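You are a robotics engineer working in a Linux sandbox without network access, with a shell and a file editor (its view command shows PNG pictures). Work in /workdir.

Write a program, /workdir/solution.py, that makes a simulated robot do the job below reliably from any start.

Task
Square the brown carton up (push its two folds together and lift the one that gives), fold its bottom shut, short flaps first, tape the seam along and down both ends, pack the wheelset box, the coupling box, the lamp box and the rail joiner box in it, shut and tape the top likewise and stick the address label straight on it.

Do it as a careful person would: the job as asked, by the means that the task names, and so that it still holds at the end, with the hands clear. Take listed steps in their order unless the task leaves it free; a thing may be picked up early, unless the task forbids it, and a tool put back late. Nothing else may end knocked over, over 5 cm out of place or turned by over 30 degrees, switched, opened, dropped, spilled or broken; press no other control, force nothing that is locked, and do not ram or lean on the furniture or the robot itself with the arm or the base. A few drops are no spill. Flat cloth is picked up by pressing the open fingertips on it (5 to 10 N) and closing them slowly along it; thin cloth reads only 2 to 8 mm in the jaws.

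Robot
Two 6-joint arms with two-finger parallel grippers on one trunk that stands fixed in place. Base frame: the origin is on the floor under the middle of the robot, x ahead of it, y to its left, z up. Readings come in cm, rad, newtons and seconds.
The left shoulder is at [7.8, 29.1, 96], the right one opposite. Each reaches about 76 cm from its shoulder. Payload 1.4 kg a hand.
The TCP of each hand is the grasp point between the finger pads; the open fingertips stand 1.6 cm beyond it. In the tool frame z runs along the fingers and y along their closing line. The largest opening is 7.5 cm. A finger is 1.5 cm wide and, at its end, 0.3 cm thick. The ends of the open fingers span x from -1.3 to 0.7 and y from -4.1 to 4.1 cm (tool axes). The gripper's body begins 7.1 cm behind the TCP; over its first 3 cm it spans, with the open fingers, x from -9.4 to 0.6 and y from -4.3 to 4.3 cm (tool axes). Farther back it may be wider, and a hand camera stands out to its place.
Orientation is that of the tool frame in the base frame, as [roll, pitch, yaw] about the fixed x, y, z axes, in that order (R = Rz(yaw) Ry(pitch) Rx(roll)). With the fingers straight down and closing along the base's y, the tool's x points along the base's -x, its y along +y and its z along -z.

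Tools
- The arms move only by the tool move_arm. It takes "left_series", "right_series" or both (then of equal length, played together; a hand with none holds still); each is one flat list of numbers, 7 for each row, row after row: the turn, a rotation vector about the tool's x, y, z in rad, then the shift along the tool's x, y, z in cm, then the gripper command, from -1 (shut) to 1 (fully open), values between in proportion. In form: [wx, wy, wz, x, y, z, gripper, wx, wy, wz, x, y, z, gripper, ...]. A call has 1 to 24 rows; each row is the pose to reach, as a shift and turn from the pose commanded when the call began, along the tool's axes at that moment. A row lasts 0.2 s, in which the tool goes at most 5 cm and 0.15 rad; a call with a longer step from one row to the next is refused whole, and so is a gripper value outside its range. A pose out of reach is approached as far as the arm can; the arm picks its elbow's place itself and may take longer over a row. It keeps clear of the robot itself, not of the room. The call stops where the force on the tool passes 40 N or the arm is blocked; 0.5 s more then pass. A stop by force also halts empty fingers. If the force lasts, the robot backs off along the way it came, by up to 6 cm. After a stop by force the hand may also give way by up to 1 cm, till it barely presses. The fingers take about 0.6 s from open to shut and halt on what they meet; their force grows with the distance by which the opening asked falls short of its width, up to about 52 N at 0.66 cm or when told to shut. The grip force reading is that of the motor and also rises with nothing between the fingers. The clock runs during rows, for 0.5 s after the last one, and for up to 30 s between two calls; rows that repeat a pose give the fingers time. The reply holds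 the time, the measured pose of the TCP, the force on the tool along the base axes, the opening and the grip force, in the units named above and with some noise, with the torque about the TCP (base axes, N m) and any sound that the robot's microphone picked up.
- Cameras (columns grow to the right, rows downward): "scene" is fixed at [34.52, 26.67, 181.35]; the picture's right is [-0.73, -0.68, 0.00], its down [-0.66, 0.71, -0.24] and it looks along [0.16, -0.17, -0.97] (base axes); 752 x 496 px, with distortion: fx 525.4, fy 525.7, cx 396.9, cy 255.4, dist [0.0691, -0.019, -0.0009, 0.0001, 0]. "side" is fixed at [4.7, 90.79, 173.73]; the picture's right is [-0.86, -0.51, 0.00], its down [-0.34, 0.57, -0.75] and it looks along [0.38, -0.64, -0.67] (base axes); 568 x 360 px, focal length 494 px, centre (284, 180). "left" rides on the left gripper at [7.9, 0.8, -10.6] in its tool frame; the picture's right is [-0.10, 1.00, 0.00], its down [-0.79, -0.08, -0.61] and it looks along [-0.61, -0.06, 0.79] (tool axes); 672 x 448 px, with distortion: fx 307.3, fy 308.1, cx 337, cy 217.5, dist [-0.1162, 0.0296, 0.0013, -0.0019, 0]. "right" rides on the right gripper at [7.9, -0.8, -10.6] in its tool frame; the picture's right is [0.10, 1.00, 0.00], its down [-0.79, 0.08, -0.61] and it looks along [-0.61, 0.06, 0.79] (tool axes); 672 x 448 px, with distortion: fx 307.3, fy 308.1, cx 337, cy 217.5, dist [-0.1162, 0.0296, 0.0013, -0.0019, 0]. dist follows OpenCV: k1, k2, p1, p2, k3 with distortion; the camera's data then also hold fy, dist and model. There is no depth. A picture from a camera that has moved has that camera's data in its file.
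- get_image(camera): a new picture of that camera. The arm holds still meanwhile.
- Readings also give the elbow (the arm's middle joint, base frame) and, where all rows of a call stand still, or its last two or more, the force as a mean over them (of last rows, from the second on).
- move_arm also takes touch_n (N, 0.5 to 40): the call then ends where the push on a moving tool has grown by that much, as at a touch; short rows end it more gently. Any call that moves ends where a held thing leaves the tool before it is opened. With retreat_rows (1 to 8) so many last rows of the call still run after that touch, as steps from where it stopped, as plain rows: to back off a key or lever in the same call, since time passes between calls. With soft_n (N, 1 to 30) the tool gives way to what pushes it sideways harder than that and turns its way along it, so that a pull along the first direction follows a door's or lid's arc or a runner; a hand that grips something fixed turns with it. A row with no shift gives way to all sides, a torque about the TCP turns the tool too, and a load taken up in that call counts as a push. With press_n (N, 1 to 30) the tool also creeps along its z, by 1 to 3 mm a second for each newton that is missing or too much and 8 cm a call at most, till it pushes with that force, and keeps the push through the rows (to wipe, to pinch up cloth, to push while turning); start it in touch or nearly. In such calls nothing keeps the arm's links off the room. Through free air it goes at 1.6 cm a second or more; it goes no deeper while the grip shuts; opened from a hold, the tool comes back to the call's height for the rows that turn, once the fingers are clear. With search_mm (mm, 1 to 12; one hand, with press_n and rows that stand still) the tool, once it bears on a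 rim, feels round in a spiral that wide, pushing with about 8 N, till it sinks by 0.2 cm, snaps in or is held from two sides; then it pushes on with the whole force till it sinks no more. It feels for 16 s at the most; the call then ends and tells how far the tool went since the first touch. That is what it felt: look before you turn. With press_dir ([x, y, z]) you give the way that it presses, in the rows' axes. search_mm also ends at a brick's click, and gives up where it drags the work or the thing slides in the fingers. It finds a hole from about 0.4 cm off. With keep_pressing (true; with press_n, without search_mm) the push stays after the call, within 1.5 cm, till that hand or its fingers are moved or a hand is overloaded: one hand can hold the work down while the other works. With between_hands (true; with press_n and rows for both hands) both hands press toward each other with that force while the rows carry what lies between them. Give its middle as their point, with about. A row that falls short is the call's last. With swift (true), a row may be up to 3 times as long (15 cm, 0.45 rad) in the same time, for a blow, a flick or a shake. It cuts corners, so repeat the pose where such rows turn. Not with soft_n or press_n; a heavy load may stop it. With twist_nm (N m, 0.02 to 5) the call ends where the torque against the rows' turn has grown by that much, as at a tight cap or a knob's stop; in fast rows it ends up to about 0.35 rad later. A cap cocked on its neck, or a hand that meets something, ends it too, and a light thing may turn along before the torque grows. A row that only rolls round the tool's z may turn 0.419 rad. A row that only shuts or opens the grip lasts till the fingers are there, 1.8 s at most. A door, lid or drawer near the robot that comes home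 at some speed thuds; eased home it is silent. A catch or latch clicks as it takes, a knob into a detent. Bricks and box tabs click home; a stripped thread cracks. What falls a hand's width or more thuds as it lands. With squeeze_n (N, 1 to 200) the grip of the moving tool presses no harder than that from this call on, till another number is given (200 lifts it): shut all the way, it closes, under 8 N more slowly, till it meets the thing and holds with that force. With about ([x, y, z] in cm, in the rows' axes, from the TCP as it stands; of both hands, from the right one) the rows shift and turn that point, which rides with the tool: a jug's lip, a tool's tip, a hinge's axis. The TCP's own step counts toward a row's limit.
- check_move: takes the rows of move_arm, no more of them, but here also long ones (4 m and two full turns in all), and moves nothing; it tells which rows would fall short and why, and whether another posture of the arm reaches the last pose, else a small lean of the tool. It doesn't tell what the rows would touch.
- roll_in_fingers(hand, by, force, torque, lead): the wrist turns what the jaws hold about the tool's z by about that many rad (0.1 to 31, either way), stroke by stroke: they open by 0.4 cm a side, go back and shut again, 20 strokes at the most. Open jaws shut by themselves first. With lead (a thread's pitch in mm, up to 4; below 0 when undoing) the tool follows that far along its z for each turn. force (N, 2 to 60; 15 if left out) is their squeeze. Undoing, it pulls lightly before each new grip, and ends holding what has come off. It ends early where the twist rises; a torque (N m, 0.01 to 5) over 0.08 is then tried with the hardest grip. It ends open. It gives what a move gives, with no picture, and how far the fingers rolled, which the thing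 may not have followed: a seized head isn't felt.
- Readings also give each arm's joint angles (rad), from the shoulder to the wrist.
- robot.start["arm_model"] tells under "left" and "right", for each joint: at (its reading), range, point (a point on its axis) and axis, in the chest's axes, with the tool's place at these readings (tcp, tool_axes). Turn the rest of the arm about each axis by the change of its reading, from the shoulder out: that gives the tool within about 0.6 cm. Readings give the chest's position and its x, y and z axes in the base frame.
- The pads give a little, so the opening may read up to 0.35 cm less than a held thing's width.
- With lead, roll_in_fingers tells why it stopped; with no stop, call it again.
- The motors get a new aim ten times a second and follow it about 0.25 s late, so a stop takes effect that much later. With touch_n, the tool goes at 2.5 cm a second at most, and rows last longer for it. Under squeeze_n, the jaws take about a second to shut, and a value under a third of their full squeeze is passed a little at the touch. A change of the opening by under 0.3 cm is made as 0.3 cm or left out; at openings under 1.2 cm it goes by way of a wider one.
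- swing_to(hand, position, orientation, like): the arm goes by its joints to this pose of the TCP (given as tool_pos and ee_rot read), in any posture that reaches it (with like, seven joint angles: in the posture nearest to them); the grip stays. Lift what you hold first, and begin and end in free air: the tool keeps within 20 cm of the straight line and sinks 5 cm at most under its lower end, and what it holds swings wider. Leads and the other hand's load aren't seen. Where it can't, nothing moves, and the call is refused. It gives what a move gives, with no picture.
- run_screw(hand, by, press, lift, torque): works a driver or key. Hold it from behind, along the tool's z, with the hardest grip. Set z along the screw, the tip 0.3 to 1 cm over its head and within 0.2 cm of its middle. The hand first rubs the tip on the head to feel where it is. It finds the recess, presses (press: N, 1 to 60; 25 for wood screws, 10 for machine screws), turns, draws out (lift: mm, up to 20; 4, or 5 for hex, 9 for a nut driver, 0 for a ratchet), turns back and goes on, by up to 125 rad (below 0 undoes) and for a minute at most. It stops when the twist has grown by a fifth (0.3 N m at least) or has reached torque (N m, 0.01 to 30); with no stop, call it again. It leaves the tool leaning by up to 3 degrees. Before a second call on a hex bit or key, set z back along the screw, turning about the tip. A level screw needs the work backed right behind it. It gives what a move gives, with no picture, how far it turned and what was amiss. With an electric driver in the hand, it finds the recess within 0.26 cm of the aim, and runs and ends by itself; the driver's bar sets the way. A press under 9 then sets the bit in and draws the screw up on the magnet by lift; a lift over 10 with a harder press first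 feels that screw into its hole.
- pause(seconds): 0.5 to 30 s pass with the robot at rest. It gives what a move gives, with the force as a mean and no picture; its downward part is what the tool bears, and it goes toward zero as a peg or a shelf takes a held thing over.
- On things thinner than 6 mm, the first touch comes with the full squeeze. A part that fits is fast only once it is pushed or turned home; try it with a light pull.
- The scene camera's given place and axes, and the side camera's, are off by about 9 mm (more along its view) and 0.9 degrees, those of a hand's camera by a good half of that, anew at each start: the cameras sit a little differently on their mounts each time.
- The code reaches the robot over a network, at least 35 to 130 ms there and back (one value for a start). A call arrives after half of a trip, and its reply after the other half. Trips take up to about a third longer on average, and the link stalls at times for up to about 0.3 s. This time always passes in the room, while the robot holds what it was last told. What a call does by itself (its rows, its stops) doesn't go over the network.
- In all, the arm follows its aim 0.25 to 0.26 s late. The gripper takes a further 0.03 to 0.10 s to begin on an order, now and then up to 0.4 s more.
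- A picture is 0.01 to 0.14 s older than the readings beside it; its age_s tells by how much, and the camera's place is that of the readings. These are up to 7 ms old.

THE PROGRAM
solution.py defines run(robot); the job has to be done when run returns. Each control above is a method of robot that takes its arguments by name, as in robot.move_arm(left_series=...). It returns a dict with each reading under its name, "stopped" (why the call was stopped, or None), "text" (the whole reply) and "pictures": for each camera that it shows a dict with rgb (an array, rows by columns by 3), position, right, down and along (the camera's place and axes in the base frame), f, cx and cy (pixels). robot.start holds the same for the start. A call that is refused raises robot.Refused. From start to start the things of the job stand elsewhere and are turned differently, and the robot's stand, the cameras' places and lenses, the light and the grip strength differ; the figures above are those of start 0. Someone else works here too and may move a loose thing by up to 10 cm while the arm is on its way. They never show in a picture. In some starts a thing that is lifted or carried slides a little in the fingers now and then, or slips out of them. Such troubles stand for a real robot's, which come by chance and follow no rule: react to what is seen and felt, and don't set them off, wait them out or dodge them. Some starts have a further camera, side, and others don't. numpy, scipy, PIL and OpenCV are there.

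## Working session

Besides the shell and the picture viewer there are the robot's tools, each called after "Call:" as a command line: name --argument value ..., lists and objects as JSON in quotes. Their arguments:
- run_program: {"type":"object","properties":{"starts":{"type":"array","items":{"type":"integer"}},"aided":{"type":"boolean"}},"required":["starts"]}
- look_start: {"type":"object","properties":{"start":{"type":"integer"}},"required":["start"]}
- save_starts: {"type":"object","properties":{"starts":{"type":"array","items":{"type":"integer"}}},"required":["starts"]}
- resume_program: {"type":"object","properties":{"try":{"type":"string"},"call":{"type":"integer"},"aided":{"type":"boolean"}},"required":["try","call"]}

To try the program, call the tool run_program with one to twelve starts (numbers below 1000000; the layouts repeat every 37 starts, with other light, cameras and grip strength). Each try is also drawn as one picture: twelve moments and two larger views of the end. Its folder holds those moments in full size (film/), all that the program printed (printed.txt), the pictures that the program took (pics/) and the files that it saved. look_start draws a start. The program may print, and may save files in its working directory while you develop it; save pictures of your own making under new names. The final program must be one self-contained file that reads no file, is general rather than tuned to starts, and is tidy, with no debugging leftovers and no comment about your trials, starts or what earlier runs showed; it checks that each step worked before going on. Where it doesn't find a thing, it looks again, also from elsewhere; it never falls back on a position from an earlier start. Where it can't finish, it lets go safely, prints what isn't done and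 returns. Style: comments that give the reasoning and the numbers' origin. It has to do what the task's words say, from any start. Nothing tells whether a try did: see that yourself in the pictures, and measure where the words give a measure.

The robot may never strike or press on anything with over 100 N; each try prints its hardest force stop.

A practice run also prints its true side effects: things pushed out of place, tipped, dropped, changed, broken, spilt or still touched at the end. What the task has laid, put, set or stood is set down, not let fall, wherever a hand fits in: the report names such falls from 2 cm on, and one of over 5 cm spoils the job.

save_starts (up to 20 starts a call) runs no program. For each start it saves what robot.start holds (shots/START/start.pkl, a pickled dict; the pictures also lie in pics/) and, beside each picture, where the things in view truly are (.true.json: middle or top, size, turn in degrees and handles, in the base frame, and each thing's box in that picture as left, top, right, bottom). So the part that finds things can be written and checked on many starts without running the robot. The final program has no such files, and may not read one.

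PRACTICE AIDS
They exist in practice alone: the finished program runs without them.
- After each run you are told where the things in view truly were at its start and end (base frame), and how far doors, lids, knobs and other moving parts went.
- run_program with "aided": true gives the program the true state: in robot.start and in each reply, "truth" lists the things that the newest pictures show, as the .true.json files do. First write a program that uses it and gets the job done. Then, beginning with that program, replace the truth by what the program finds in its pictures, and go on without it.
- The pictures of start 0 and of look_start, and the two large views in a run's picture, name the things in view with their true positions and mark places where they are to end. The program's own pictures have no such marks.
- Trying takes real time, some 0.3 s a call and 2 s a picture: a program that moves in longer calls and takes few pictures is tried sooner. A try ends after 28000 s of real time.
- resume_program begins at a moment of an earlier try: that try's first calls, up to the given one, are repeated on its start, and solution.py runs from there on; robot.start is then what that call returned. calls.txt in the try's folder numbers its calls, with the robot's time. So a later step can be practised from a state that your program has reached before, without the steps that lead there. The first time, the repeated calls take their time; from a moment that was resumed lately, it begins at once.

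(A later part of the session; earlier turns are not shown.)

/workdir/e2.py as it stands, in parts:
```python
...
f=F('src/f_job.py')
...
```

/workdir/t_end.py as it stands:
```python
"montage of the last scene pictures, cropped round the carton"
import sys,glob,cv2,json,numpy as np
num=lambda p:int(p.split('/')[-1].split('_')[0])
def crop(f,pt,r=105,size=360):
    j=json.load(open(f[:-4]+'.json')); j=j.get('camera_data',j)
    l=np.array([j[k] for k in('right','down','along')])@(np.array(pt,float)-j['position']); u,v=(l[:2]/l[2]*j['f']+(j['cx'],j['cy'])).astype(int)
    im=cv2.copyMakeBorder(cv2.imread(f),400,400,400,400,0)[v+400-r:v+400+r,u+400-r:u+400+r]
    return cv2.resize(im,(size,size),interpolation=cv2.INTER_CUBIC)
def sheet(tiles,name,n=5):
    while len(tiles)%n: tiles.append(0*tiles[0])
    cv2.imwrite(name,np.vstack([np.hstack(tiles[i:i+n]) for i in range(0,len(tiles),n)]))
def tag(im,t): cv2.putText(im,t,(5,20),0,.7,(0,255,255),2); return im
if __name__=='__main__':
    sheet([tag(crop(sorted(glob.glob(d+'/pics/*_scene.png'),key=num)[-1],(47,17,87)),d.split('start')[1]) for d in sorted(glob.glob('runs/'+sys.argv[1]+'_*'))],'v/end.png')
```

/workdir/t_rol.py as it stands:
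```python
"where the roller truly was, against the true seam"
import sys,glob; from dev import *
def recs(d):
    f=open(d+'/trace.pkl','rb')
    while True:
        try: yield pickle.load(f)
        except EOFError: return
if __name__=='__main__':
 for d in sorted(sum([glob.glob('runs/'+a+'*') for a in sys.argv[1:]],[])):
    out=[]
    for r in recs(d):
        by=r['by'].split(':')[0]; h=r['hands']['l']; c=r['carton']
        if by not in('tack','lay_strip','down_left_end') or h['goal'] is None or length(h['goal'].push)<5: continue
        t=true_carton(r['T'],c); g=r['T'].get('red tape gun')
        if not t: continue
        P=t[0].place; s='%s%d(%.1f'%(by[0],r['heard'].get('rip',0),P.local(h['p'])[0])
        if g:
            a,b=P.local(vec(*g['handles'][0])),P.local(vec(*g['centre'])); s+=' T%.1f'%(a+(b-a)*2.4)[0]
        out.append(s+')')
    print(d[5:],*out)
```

View /workdir/v/end.png

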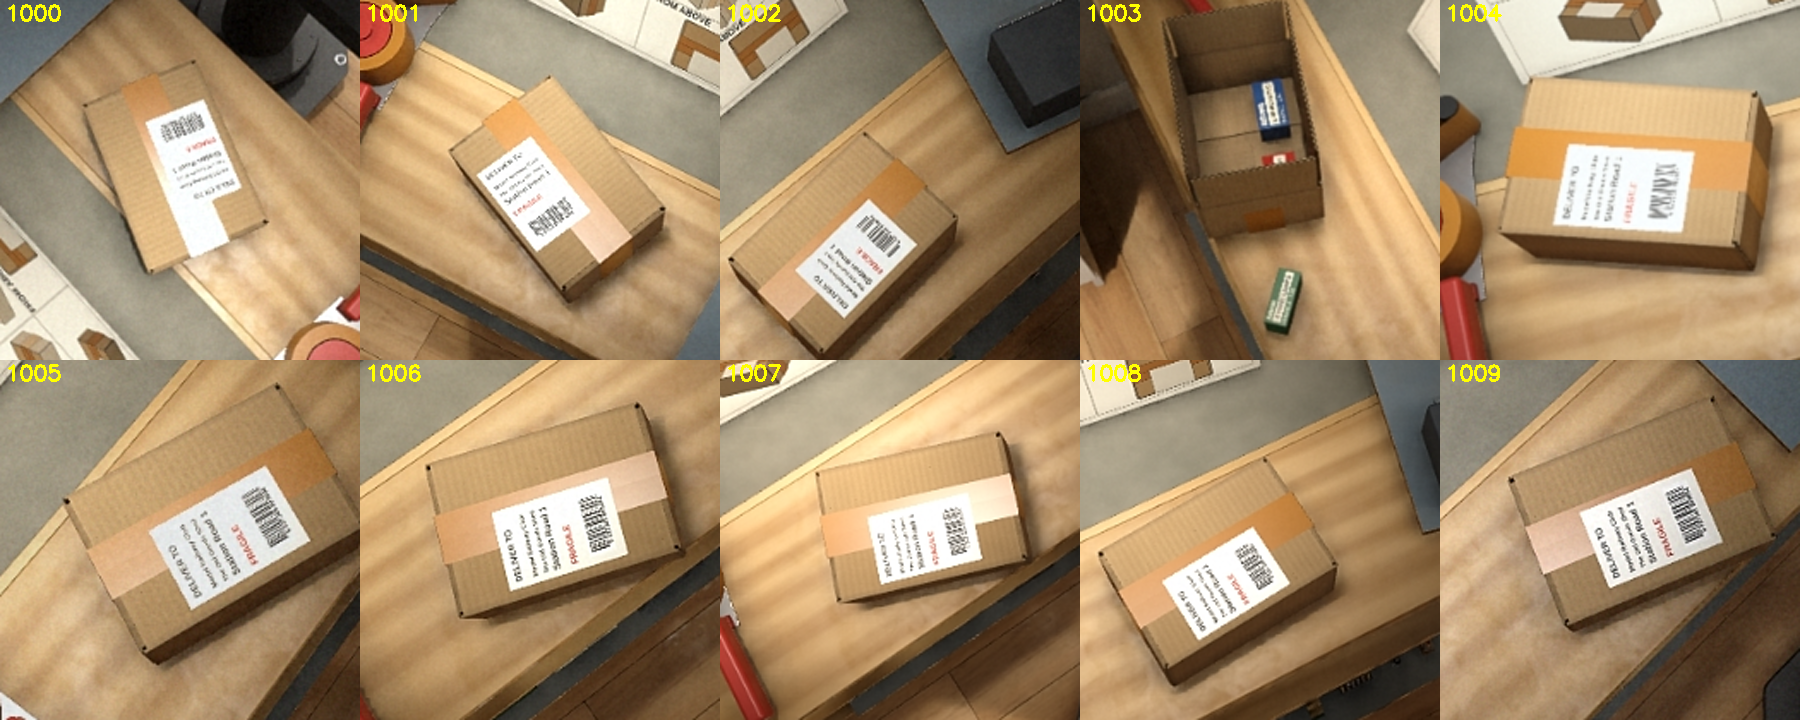

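View /workdir/v/lamp.png

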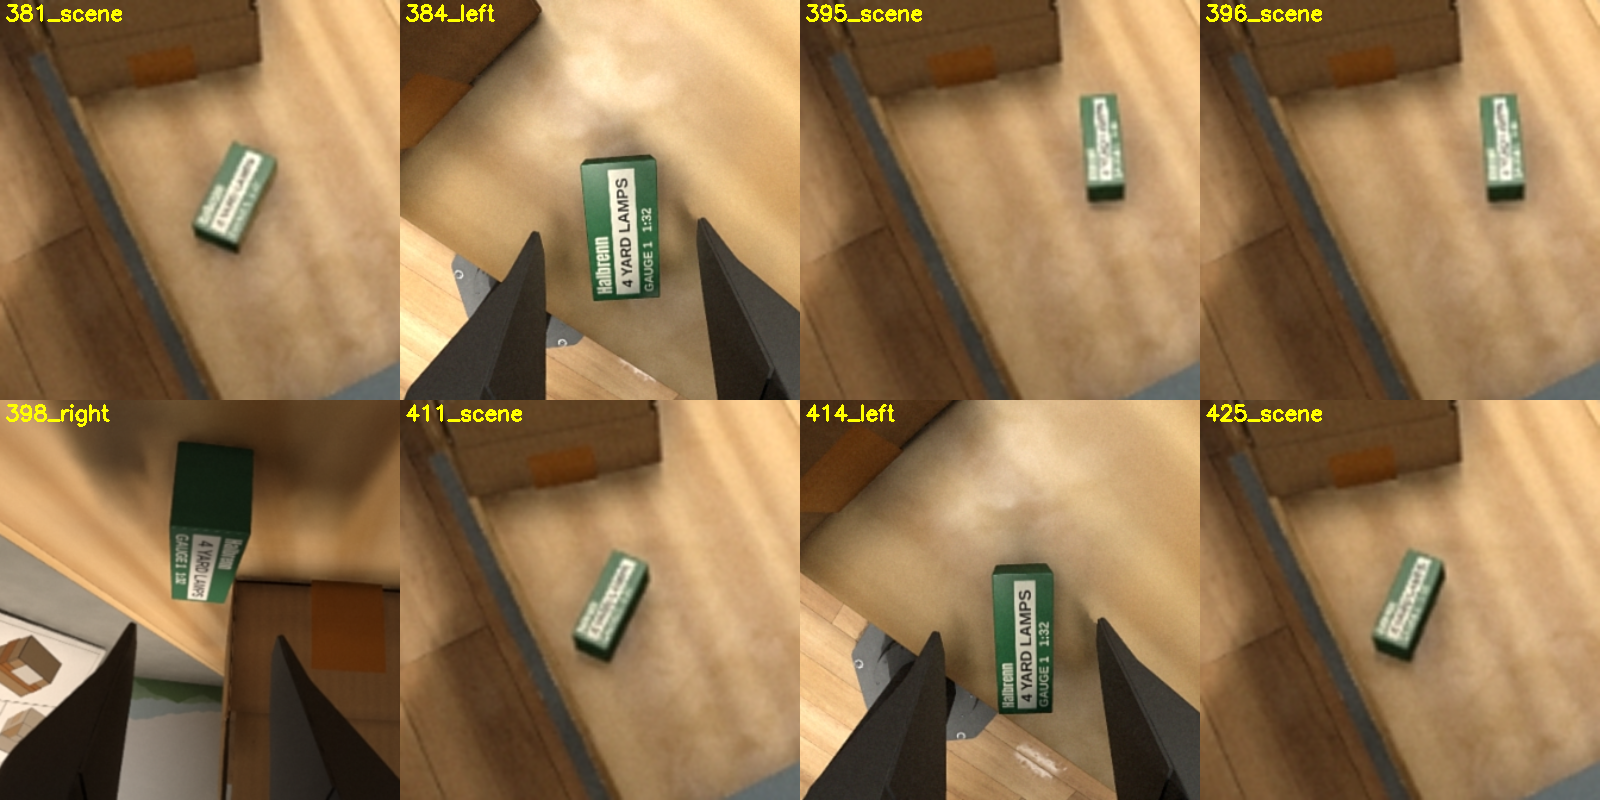

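```bash
cd /workdir && python3 - <<'E'
from t_rol import *
for x in recs('runs/098_start3'):
    if 450<=x['n']<=462:
        h=x['hands']['l']; T=x['T'].get('lamp box') or {}
        print(x['n'], x.get('by'), dict(x.get('heard')), np.round(h['p'],1), '%.1f'%h['w'], T.get('centre'),T.get('yaw'))
E
python3 - <<'E'
from t_end import *
d='runs/102_start1006/pics/'
fs=sorted(glob.glob(d+'*.png'),key=num)
print(' '.join(f.split('/')[-1][:-4] for f in fs if 190<num(f)))
E
```

```text
450 hand_over:2534 {} [28.8 54.9 99.8] 5.4 [40.8, 7.0, 81.4] -142.0
451 try_travel:557 {} [28.8 54.9 99.8] 5.4 [40.8, 7.0, 81.4] -142.0
454 try_travel:557 {} [41.9  7.9 86.3] 6.2 [41.4, 6.9, 81.4] -141.0
456 grasp_box:2472 {} [41.9  8.  81.8] 6.2 [50.3, 5.2, 81.4] -142.0
457 grasp_box:2473 {} [41.9  8.  81.7] 0.0 [50.3, 5.2, 81.4] -142.0
458 grasp_box:2475 {} [41.9  8.  81.7] 6.2 [50.3, 5.2, 81.4] -142.0
459 grasp_box:2476 {} [42.   8.1 87.7] 6.2 [50.3, 5.2, 81.4] -142.0
460 clear_hands:1403 {} [42.   8.1 87.6] 6.2 [50.3, 5.2, 81.4] -142.0
461 clear_hands:1420 {} [41.   7.4 93.3] 6.2 [50.3, 5.2, 81.4] -142.0
462 clear_hands:1420 {} [41.   7.4 93.3] 6.2 [50.3, 5.2, 81.4] -142.0
195_scene 197_left 201_left 202_left 204_scene 206_scene 208_left 228_scene 230_scene 236_scene 239_left 269_scene 271_left 273_left 274_scene 286_left 288_left 289_scene 301_left 303_left 304_scene 316_left 318_left 319_scene 330_left 333_left 334_scene 345_left 347_left 348_scene 359_left 361_left 362_scene 373_left 375_left 376_scene 391_scene 393_left 395_left 396_scene 407_left 409_left 410_scene 421_left 423_left 424_scene 435_left 437_left 438_scene 449_left 451_left 452_scene 463_left 465_left 466_scene 477_left 479_left 480_scene 491_left 493_left 494_scene 509_scene 511_left 513_left 514_scene 525_left 527_left 528_scene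 539_left 541_left 542_scene 553_left 555_left 556_scene 567_left 569_left 570_scene 581_left 583_left 584_scene 595_left 597_left 598_scene 609_left 611_left 612_scene 627_scene 629_left 631_left 632_scene 643_left 645_left 646_scene 657_left 659_left 660_scene 671_left 673_left 674_scene 685_left 687_left 688_scene 699_left 701_left 702_scene 713_left 715_left 716_scene 727_left 729_left 730_scene 732_scene 735_scene 749_scene 752_scene 766_scene 768_right 781_scene 784_left 789_scene 799_left 801_scene 803_right 816_scene 819_left 824_scene 835_left 837_scene 839_right 852_scene 855_left 860_scene 871_left 873_scene 875_right 888_scene 891_left 896_scene 907_left 909_scene 912_scene 924_scene 927_scene 933_scene 936_scene 942_scene 945_scene 952_scene 955_scene 970_scene 972_scene 983_scene 985_left 989_left 990_left 992_scene 994_scene 996_left 1015_scene 1017_scene 1023_scene 1026_left 1055_scene 1057_left 1059_scene 1061_left 1068_scene 1073_scene 1075_scene 1088_scene 1107_scene 1108_scene
```

```bash
cd /workdir && ls && cmp core.py solution.py && wc -l solution.py src/*.py && diff -r src src_102 && echo same
```

```text
__pycache__
aik.py
blind.cnt
build.py
ck
ckl.py
core.py
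crop.py
d0.txt
d1.txt
dev.py
dry0.txt
dry1.txt
e.py
e1.py
e2.py
ed.py
fake.py
fitk.py
geo.py
gt.pkl
kin.py
last.sh
layouts.pkl
lib.py
model.pkl
mont.py
p1.py
p2.py
p3.py
p4.py
p5.py
pics
plan.py
r1.py
reach1.py
reach2.py
reach3.py
reach4.py
reach5.py
runs
s1.py
s2.py
s3.py
s4.py
s5.py
s6.py
shots
solution.py
solution_dev.py
src
src_083
src_092
src_098
src_102
src_bak_ctx7
start0
states
steps.py
t1.py
t_ba.py
t_ba2.py
t_ba3.py
t_bar.py
t_bc.py
t_blind.py
t_body.py
t_body2.py
t_bs.py
t_bs2.py
t_bx.py
t_cal.py
t_cal2.py
t_cal3.py
t_cf.py
t_cf2.py
t_cf3.py
t_cf4.py
t_col.py
t_db.py
t_dbg.py
t_depth.py
t_dist.py
t_end.py
t_far.py
t_fetch.py
t_find.py
t_fl.py
t_flat.py
t_go.py
t_go2.py
t_go3.py
t_gt.py
t_gt2.py
t_hand.py
t_hv.py
t_lab.py
t_lab2.py
t_lay.py
t_lim.py
t_map.py
t_mem.py
t_mv.py
t_ov.py
t_path.py
t_pb.py
t_pk.py
t_pk2.py
t_pose.py
t_pose2.py
t_pose3.py
t_r1.py
t_rect.py
t_rev.py
t_rf.py
t_rf2.py
t_rf3.py
t_rip.py
t_rip2.py
t_rol.py
t_scan.py
t_sf.py
t_sh.py
t_sh2.py
t_show.py
t_slip.py
t_snap.py
t_static.py
t_su.py
t_tab.py
t_w.py
t_x.py
tab.py
tab2.py
tab3.py
tab4.py
tops.py
tr.py
util.py
v
vis.py
x1.py
x2.py
x3.py
x4.py
x5.py
x6.py
x7.py
x8.py
x9.py
  2722 solution.py
   144 src/a_base.py
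   174 src/b_arm.py
   283 src/c_rig.py
   423 src/d_vision.py
   121 src/e_calib.py
   150 src/e_gun.py
  1427 src/f_job.py
  5444 total
same
```

```bash
cd /workdir && cat src/f_job.py | sed -n 1,420p
```

```text
# ---------------------------------------------------------------------------------------
# The job
# ---------------------------------------------------------------------------------------

# A thing that lies about: its looks, the least score of a true match, and the middle and
# size of the room it takes. The scores lie between those of true and of false matches.
Thing = namedtuple("Thing", "shape score middle size")
THINGS = {
    "board": Thing(board_shape(), 0.4, (0, 0, -BOARD[2] / 2), BOARD),
    "label": Thing(label_shape(True), 0.7, (1.4, 0, -3.75), (14.2, 12, 7.5)),
    "gun": Thing(gun_shape(), 0.45, (9.3, 1.75, 2.9), (30.7, 12.5, 5.8)),
    "flat carton": Thing(flat_shape(), 0.66, (0, -HALF_X, 0.6), (2 * OPEN, 2 * (HALF_X + HALF_Y), 1.2)),
}
STRAYED_SCORE = 0.48   # for a box anywhere and on any face, where chance fits better
CARTON_SCORE = 0.22
GUN_EVIDENCE = 12
TRIES = 7


def sliding_grasp(tilt, gun, up=0):
    return Goal(gun.at(0, 0, 1 + up), aim(gun.yaw, tilt))


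def working_grasp(gun, up=0):
    """4 cm ahead of the handle's middle, with the tool's x toward the gun's nose: only so
    can the wrist roll it through the whole stroke."""
    return Goal(gun.at(4, 0, 0.5 + up), aim(gun.yaw, 0, 180))


WORKING_GRIP = Pose(*working_grasp(Place(NOTHING, 0))[:2])
STRETCHES = "right end", "seam", "left end"

# The carton is worked on with its right end turned toward the right arm, which can then
# reach round to the far flap while the left hand brings the gun from the near side.
WORK_YAW = -22
PACKING_LEAN = 17   # lifts the hand's camera over the short flap
# Where each box goes in the carton: the left or right end, and the x of the far or near row.
SLOTS = dict(zip(BOXES, ((1, 3.1), (-1, 3.1), (1, -2.2), (-1, -2.2))))

# From these two poses the left hand's camera sees the bench beside and behind the carton.
SCANNING = Goal(vec(29, 43, 106), aim(24, 29), gap=WIDE), Goal(vec(33, 55, 107), aim(-2, 34, -50), gap=WIDE)

# For calibrating, left hand and right. The fingertips are shown to the scene camera flat
# side up, over the middle of the work: x, y and azimuth. The hands' cameras look down on
# the things with their wrists rolled all ways: x, y, z, azimuth, tilt and roll.
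SHOWING = (((52, 22, -35), (48, -10, 45)), ((52, 18, -50), (50, 2, 80)), ((42, 20, -30), (42, 4, 60)))
LOOKING = (((44, 24, 96, -17, 13, 100), (43, -9, 97, 42, 28, -100)),
           ((42, 18, 95, 5, 18, 0), (36, -15, 96, 30, 14, 0)),
           ((47, 22, 93, 12, 14, -100), (43, -14, 95, 13, 38, 100)),
           ((51, 25, 95, 18, 14, -140), (45, -4, 94, -23, 30, 140)))


class Job:
    def __init__(self, robot):
        self.robot = robot
        self.rig = Rig(robot)
        self.left, self.right = self.rig.hands
        self.places = {}
        self.carton = None
        self.gun_home = None   # where the gun lay at first
        self.gun_park = None   # where it lies ready
        self.gun_grip = None   # the hand's pose in its axes
        self.first_offset = None   # where the hand's camera saw it when it was taken
        self.errors = None     # of the cameras and arms, once they are calibrated
        self.sizes = {name: size for name, (_, size) in BOXES.items()}   # as they lie
        self.attitudes = []    # how else the carton may be lying if a turn goes wrong
        self.way_out = []      # takes the left hand out of the carton
        self.lost = set()      # things whose places are in doubt
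        self.label_grip = None
        self.label_laid = False

    def steps(self):
        """What is to be done, in order."""
        close = (("fold the short flaps of the {}", self.fold_short_flaps),
                 ("fold the long flaps of the {}", self.fold_long_flaps),
                 ("tape the {}", self.tape))
        return [("find the things", self.survey),
                ("lay the tape gun ready", self.park_gun),
                ("square the carton up", self.square),
                ("stand the carton bottom up", self.stand_up),
                *[(name.format("bottom"), step) for name, step in close],
                ("turn the carton over", self.turn_over),
                *[("pack the " + name, partial(self.pack, name)) for name in BOXES],
                *[(name.format("top"), step) for name, step in close],
                ("put the tape gun back", self.return_gun),
                ("stick the label on", self.stick_label)]

    def attempt(self, step):
        """Every step starts from what it finds, so after a snag it can simply be run again."""
        for tries in range(TRIES):
            try:
                if tries:
                    self.clear_hands()
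                    self.take_stock()
                return step()
            except (Snag, self.robot.Refused) as snag:
                if tries == TRIES - 1:
                    raise Snag(str(snag)) from snag
                print(f"Once more, since {snag}.")

    def clear_hands(self):
        """Lets go of the carton, backs away from it and puts down what is carried."""
        rig, eased = self.rig, {}
        for hand in rig.hands:
            on_card = not hand.holds and hand.gap == 0 and hand.width > 0.12
            eased[hand] = [Goal(hand.p, hand.R, gap=hand.width + 1.5 if on_card else hand.gap)] * 3
        rig.send(eased)
        for hand in rig.hands:
            name = hand.holds
            if name not in (None, "label") and hand.width < 1:
                # A box that has slipped out is looked for under the hand.
                below = vec(*hand.p[:2], self.ground(hand.p))
                self.note(name, self.places[name]._replace(p=below) if name in BOXES else self.places[name])
                self.lost.add(name)
                hand.let_go()
        way_out, self.way_out = self.way_out, []
        above = [goal for goal in way_out if goal.p[2] > self.left.p[2]]
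        if above:
            rig.go(self.left, *above)
        for hand in rig.hands:
            # The best of some short ways: back along the fingers, up, or out to either side.
            ways = [Goal(hand.p + 4 * way + 2 * Z, hand.R) for way in (-hand.R[:, 2], Z, Y, -Y, -X)]
            ways = [goal for goal in ways if hand.joints_for(goal)[1] > 0] + [Goal(hand.p, hand.R)]
            rig.go(hand, max(ways, key=lambda goal: rig.ease(hand, [goal])), step=1)
            hand.recover_command()
        if self.left.holds == "gun":
            self.lay_gun_down()

    def take_stock(self):
        self.rest()
        for hand in self.rig.hands:
            hand.recover_command()
        if self.carton:
            self.see_carton("shear", "near", "far", "left", "right")
        if "gun" in self.lost:
            self.fetch_gun()

    def give_up(self):
        for wind_down in (self.clear_hands, self.put_boxes_down, self.rest):
            try:
                wind_down()
            except (Snag, self.robot.Refused) as snag:
                print(f"While letting go: {snag}.")

    # -- Looking ------------------------------------------------------------------------

    def look(self, camera="scene"):
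        picture = self.robot.get_image(camera=camera)["pictures"][camera]
        view = View(picture, self.left.covers() + self.right.covers(), 1 if camera == "scene" else 2)
        if self.errors is None:
            return view
        if camera == "scene":
            return view.moved(self.errors[camera])
        hand = self.left if camera == "left" else self.right
        return hand.arm.carry(view, hand.joints, self.errors[camera, "camera"])

    def rest(self, *hands):
        """Takes the hands out of the view: out to the sides, or with a load to its refuge."""
        goals = {hand: hand.refuge if hand.holds else Goal(vec(29, 55 * hand.side, 100), aim(47 * hand.side, 30))
                 for hand in hands or self.rig.hands}
        goals = {hand: goal for hand, goal in goals.items() if goal and length(goal.p - hand.p) > 3}
        if goals:
            self.rig.travel(goals)

    def note(self, name, place):
        self.places[name] = place
        self.rig.obstacles[name] = [block(place, self.thing(name).middle, self.thing(name).size)]

    def thing(self, name):
        if name in BOXES:
            return Thing(box_shape(name, self.sizes[name]), 0.42, (0, 0, self.sizes[name][2] / 2), self.sizes[name])
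        return THINGS[name]

    def note_carton(self, carton):
        self.carton = carton.grounded()
        self.rig.obstacles["carton"] = [self.carton.block()]

    def spot(self, view, name, guesses, reach, swing):
        """Notes the thing's place if the view shows it near one of the guesses."""
        if name in BOXES and self.errors:
            # Glare can wash a box's colour out, and then another box would fit as well.
            view.covers += [block(self.places[other], (0, 0, size[2] / 2), vec(*size) + 0.8)
                            for other, size in self.sizes.items() if other != name and other in self.places]
        thing = self.thing(name)
        place, score = max((view.find(thing.shape, guess, reach, swing) for guess in guesses), key=lambda fit: fit[1])
        found = score > thing.score
        if name in BOXES and name in self.places:
            # A box that may have fallen can lie on any face, and on the board or beside it.
            place = place._replace(p=vec(*place.p[:2], self.ground(place.p)))
            long, wide, high = BOXES[name][1]
            fits = [(*view.find(box_shape(name, size), place, 2, 90), size, bonus) for size, bonus in (
                ((long, wide, high), 0.05), ((long, high, wide), 0), ((wide, high, long), 0))]
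            place, score, size, _ = max(fits, key=lambda fit: fit[1] + fit[3])
            found = score > STRAYED_SCORE and place.p[0] > self.front - 3
            if found:
                self.sizes[name] = size
        if found:
            self.note(name, place)
        return found

    def ground(self, point):
        """The height of what lies under a point: the carton's floor, the board or the bench."""
        for place, half, height in ((self.carton and self.carton.place, (HALF_X, HALF_Y), 2 * CARD),
                                    (self.places["board"], (BOARD[0] / 2, BOARD[1] / 2), BOARD[2])):
            if place and (np.abs(place.local(point)[:2]) < half).all():
                return BENCH + height
        return BENCH

    def hand_views(self, point):
        """Pictures of a point from the nearer empty hand, each from another side."""
        hand = max(self.rig.hands, key=lambda hand: (not hand.holds, hand.side * (point[1] - 5)))

        def facing(azimuth, distance, tilt):
            # The camera's free view, between its rim and the fingertips, is some 22 degrees off the fingers' line.
            R = aim(azimuth, tilt)
            return Goal(point - distance * aim(azimuth, tilt + 22)[:, 2] - R @ HAND_CAMERA, R, gap=WIDE)

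        for azimuth in bearing(point - hand.arm.turret) + vec(0, 25, -25):
            goals = [facing(azimuth, distance, tilt) for tilt in (15, 22, 30, 38, 46) for distance in (40, 33)]
            if self.rig.try_travel({hand: self.rig.choose(hand, goals, lambda goal: [goal], enough=0.6)}):
                yield self.look(hand.name)

    def look_for(self, name, guesses, reach, swing):
        """From above, else from a hand, whose picture takes in less of the bench."""
        self.rest()
        closer = self.hand_views(np.mean([guess.p for guess in guesses], 0))
        if not (self.spot(self.look(), name, guesses, reach, swing)
                or any(self.spot(view, name, guesses, np.minimum(reach, (12, 16)), swing) for view in closer)):
            raise Snag(f"the {name} is not to be found")

    def search(self, name):
        """Finds a thing that may no longer be where it was."""
        self.look_for(name, [self.places[name]], *(22, 90) if name in BOXES else (12, 45))

    def reach_for(self, name, goals_of, camera):
        """Travels to goals beside a thing, and makes sure that it hasn't been moved since."""
        for _ in range(3):
            before = self.places[name]
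            self.rig.travel(goals_of(before))
            if self.look(camera).confirms(self.thing(name).shape, before, 0.8 * self.thing(name).score, 1.2):
                return before
            self.search(name)
            if length(self.places[name].p - before.p) < 1:
                self.rig.travel(goals_of(self.places[name]))
                return self.places[name]
        raise Snag(f"the {name} keeps being elsewhere")

    def see_carton(self, *unknown):
        """Measures the carton's place and the named angles, and tells how it lies."""
        self.rest()
        for view in chain((self.look() for _ in range(2)), self.hand_views(self.carton.place.p)):
            carton, score = max((guess.fit(view, unknown) for guess in (self.carton, *self.attitudes)),
                                key=lambda fit: view.evidence(fit[0].shape(), fit[0].place))
            if score > CARTON_SCORE * (2 if carton.shape().spots else 1):
                self.attitudes = []
                return self.note_carton(carton)
            unknown = "shear", "near", "far", "left", "right"
        raise Snag("the carton is not to be seen as it should be")

    def approach(self, goals_of):
        """Travels to goals beside the carton, and makes sure that it hasn't been moved."""
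        for _ in range(3):
            before = self.carton.place
            self.rig.travel(goals_of(before))
            if self.look().confirms(self.carton.shape(), before, CARTON_SCORE, 0.8):
                return before
            self.see_carton()
            if not self.carton.place.differs(before, 0.8, 3):
                self.rig.travel(goals_of(self.carton.place))
                return self.carton.place
        raise Snag("the carton keeps being elsewhere")

    def whereabouts(self):
        """Each thing, where to begin looking for it, and how far off and turned it may be.
        The feeder and the boxes stand on the board, the feeder at either end."""
        yield "board", [Place(vec(57, -18, BENCH + BOARD[2]), 0)], (12, 16), 35
        board = self.places.get("board")
        if board:
            yield "label", [Place(board.at(11 * end, 0, LABEL_Z - board.p[2]), board.yaw + 90 - 90 * end)
                            for end in (1, -1)], 6, 15
            for name in BOXES:
                yield name, [board], (20, 10), 30
        yield "flat carton", [Place(vec(48, 20, BENCH), 0)], (10, 18), 35
        yield "gun", [Place(vec(42, 42, BENCH), 0)], (10, 18), 35

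    def survey(self):
        # Till the things are found, all that is lower than the feeder counts as taken.
        # Behind the work stands the instruction card.
        self.rig.obstacles = {"bench": [Block(vec(100, 0, BENCH - 20), LEVEL, vec(73, 200, 20))],
                              "trunk": [Block(vec(0, 0, 66), LEVEL, vec(15.8, 45, 20)),
                                        *[Block(vec(4, y, 90), LEVEL, vec(8, 4, 12)) for y in (-30, 30)]],
                              "card": [Block(vec(80, 25, 95), LEVEL, vec(15, 27, 15))],
                              "unseen": [Block(vec(65, 0, BENCH), LEVEL, vec(35, 70, 9))]}
        self.places = {}
        self.rest()
        view = self.look()
        for thing in self.whereabouts():
            self.spot(view, *thing)
        if not self.places:
            raise Snag("nothing is in view to calibrate by")
        if self.errors is None:
            self.calibrate(view)
        for name, *where in self.whereabouts():
            if name not in self.places:
                self.look_for(name, *where)
        del self.rig.obstacles["unseen"]
        board = self.places["board"]
        corners = np.array([board.at(x * BOARD[0] / 2, y * BOARD[1] / 2, 0) for x in (-1, 1) for y in (-1, 1)])
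        # There is bench at least as near as the board and the gun's butt, which lie on it.
        self.front = min(corners[:, 0].min(), self.places["gun"].at(-6.5, 0, 0)[0])
        self.board_edge = corners[:, 1].max()
        self.rig.obstacles["card"] = [Block(vec(max(self.front + 48, 80), 25, 95), LEVEL, vec(15, 27, 15))]

    def calibrate(self, scene):
        hands = self.rig.hands
        things = {name: (self.thing(name).shape, place) for name, place in self.places.items()}
        calibration = Calibration(hands, things, scene)
        for poses in SHOWING:
            self.rig.travel({hand: Goal(vec(x, y, 93), aim(azimuth, 68, 90 * hand.side), gap=0)
                             for hand, (x, y, azimuth) in zip(hands, poses)})
            view = self.look()
            view.covers = []
            for hand in hands:
                calibration.add_fingertips(view, hand)
        calibration.solve()
        for poses in LOOKING:
            self.rig.travel({hand: Goal(vec(*pose[:3]), aim(*pose[3:]), gap=WIDE) for hand, pose in zip(hands, poses)})
            for hand in hands:
                calibration.add_hand_picture(self.look(hand.name), hand)
        calibration.solve()
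        self.errors = calibration.errors
        for hand in hands:
            hand.correct(self.errors[hand.name])
        for name in things:
            self.note(name, calibration.place(name, self.errors))
        self.rest()

    # -- The tape gun ---------------------------------------------------------------------

    def grasp_gun(self, grasp):
        """Shuts the left hand on the handle; grasp gives its goal for a place of the gun."""
        rig, hand = self.rig, self.left
        if "gun" in self.lost:
            self.fetch_gun()
        self.lost.add("gun")
        gun = self.reach_for("gun", lambda gun: {hand: grasp(gun, 6)._replace(gap=WIDE)}, "left")
        rig.go(hand, grasp(gun))
        rig.grip(hand, 0, squeeze_n=200)
        if not 1.5 < hand.width < 3:   # the handle is 2.2 cm thick
            self.let_gun_go()
            raise Snag("the fingers missed the gun's handle")
        return gun

    def let_gun_go(self):
        self.rig.grip(self.left, WIDE)
        self.rig.shift(self.left, -6 * self.left.goal.R[:, 2], step=2.5)

    def note_gun(self, place):
        self.note("gun", place)
        self.lost.discard("gun")

    def slide_gun(self, target):
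        """Slides the gun over the bench. It turns about its handle with its nose far from
        the robot, so it goes outward before it turns to the left, and turns back first."""
        def way(gun):
            return gun, Place(target.p, gun.yaw) if target.yaw > gun.yaw else Place(gun.p, target.yaw), target

        tilt = self.rig.choose(self.left, (0, 8, 16, 24), lambda tilt: [
            sliding_grasp(tilt, place, up) for place in way(self.places["gun"]) for up in (0, 6)],
            without=("gun", "flat carton"))
        gun = self.grasp_gun(partial(sliding_grasp, tilt))
        self.rig.go(self.left, *[sliding_grasp(tilt, place) for place in way(gun)[1:]], step=2)
        self.let_gun_go()
        self.note_gun(target)

    def park_gun(self):
        """Lays the gun out of the carton's way, nose to the left, where the wrist can
        take it from both sides."""
        first = max(50, self.places["flat carton"].p[1] + 22, self.flat_spot().p[1] + 22)
        spots = [Place(vec(self.front + x, first + y, BENCH), yaw)
                 for y in (0, -2, -4) for x in (9, 7.5, 6) for yaw in (98, 103, 108)]

        def grasps(gun):
            return [grasp(gun, up) for grasp in (partial(sliding_grasp, 0), working_grasp) for up in (0, 6)]

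        self.gun_home = self.gun_home or self.places["gun"]
        self.gun_park = self.rig.choose(self.left, spots, grasps, without=("gun", "flat carton"))
        self.slide_gun(self.gun_park)

    def return_gun(self):
        self.slide_gun(self.gun_home)

    def hold_gun(self, grip):
        held, self.gun_grip = grip.inverse(), grip
        self.left.take("gun", np.column_stack([held.at(GUN_BALLS[:, :3]), GUN_BALLS[:, 3]]), self.left.refuge,
                       (held.at(GUN_MIDDLE), -GUN_WEIGHT * Z))
        self.rig.obstacles.pop("gun", None)

    def take_gun(self):
        hand = self.left
        self.grasp_gun(working_grasp)
        self.hold_gun(WORKING_GRIP)
        self.rig.shift(hand, NOTHING, 6 * Z)
        # The camera's mount accounts for 0.6 cm at the most; the rest is a slip.
        self.first_offset = np.clip(self.gun_offset()[0], -0.6, 0.6)
        self.check_grip()
        hand.refuge = hand.goal

    def gun_offset(self):
        return gun_offset(self.look("left"), Pose(self.left.tip, self.left.R).then(WORKING_GRIP.inverse()))

    def check_grip(self):
        """Makes the roller the hand's working point, wherever the handle has slid to. Across
        the handle the camera is only good for changes, and the gun may have pitched."""
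        offset, score = self.gun_offset()
        along, across = offset[0], offset[2] - self.first_offset[2]
        if score > 0.28:
            self.hold_gun(WORKING_GRIP._replace(p=WORKING_GRIP.p - (along, 0, across)))
```

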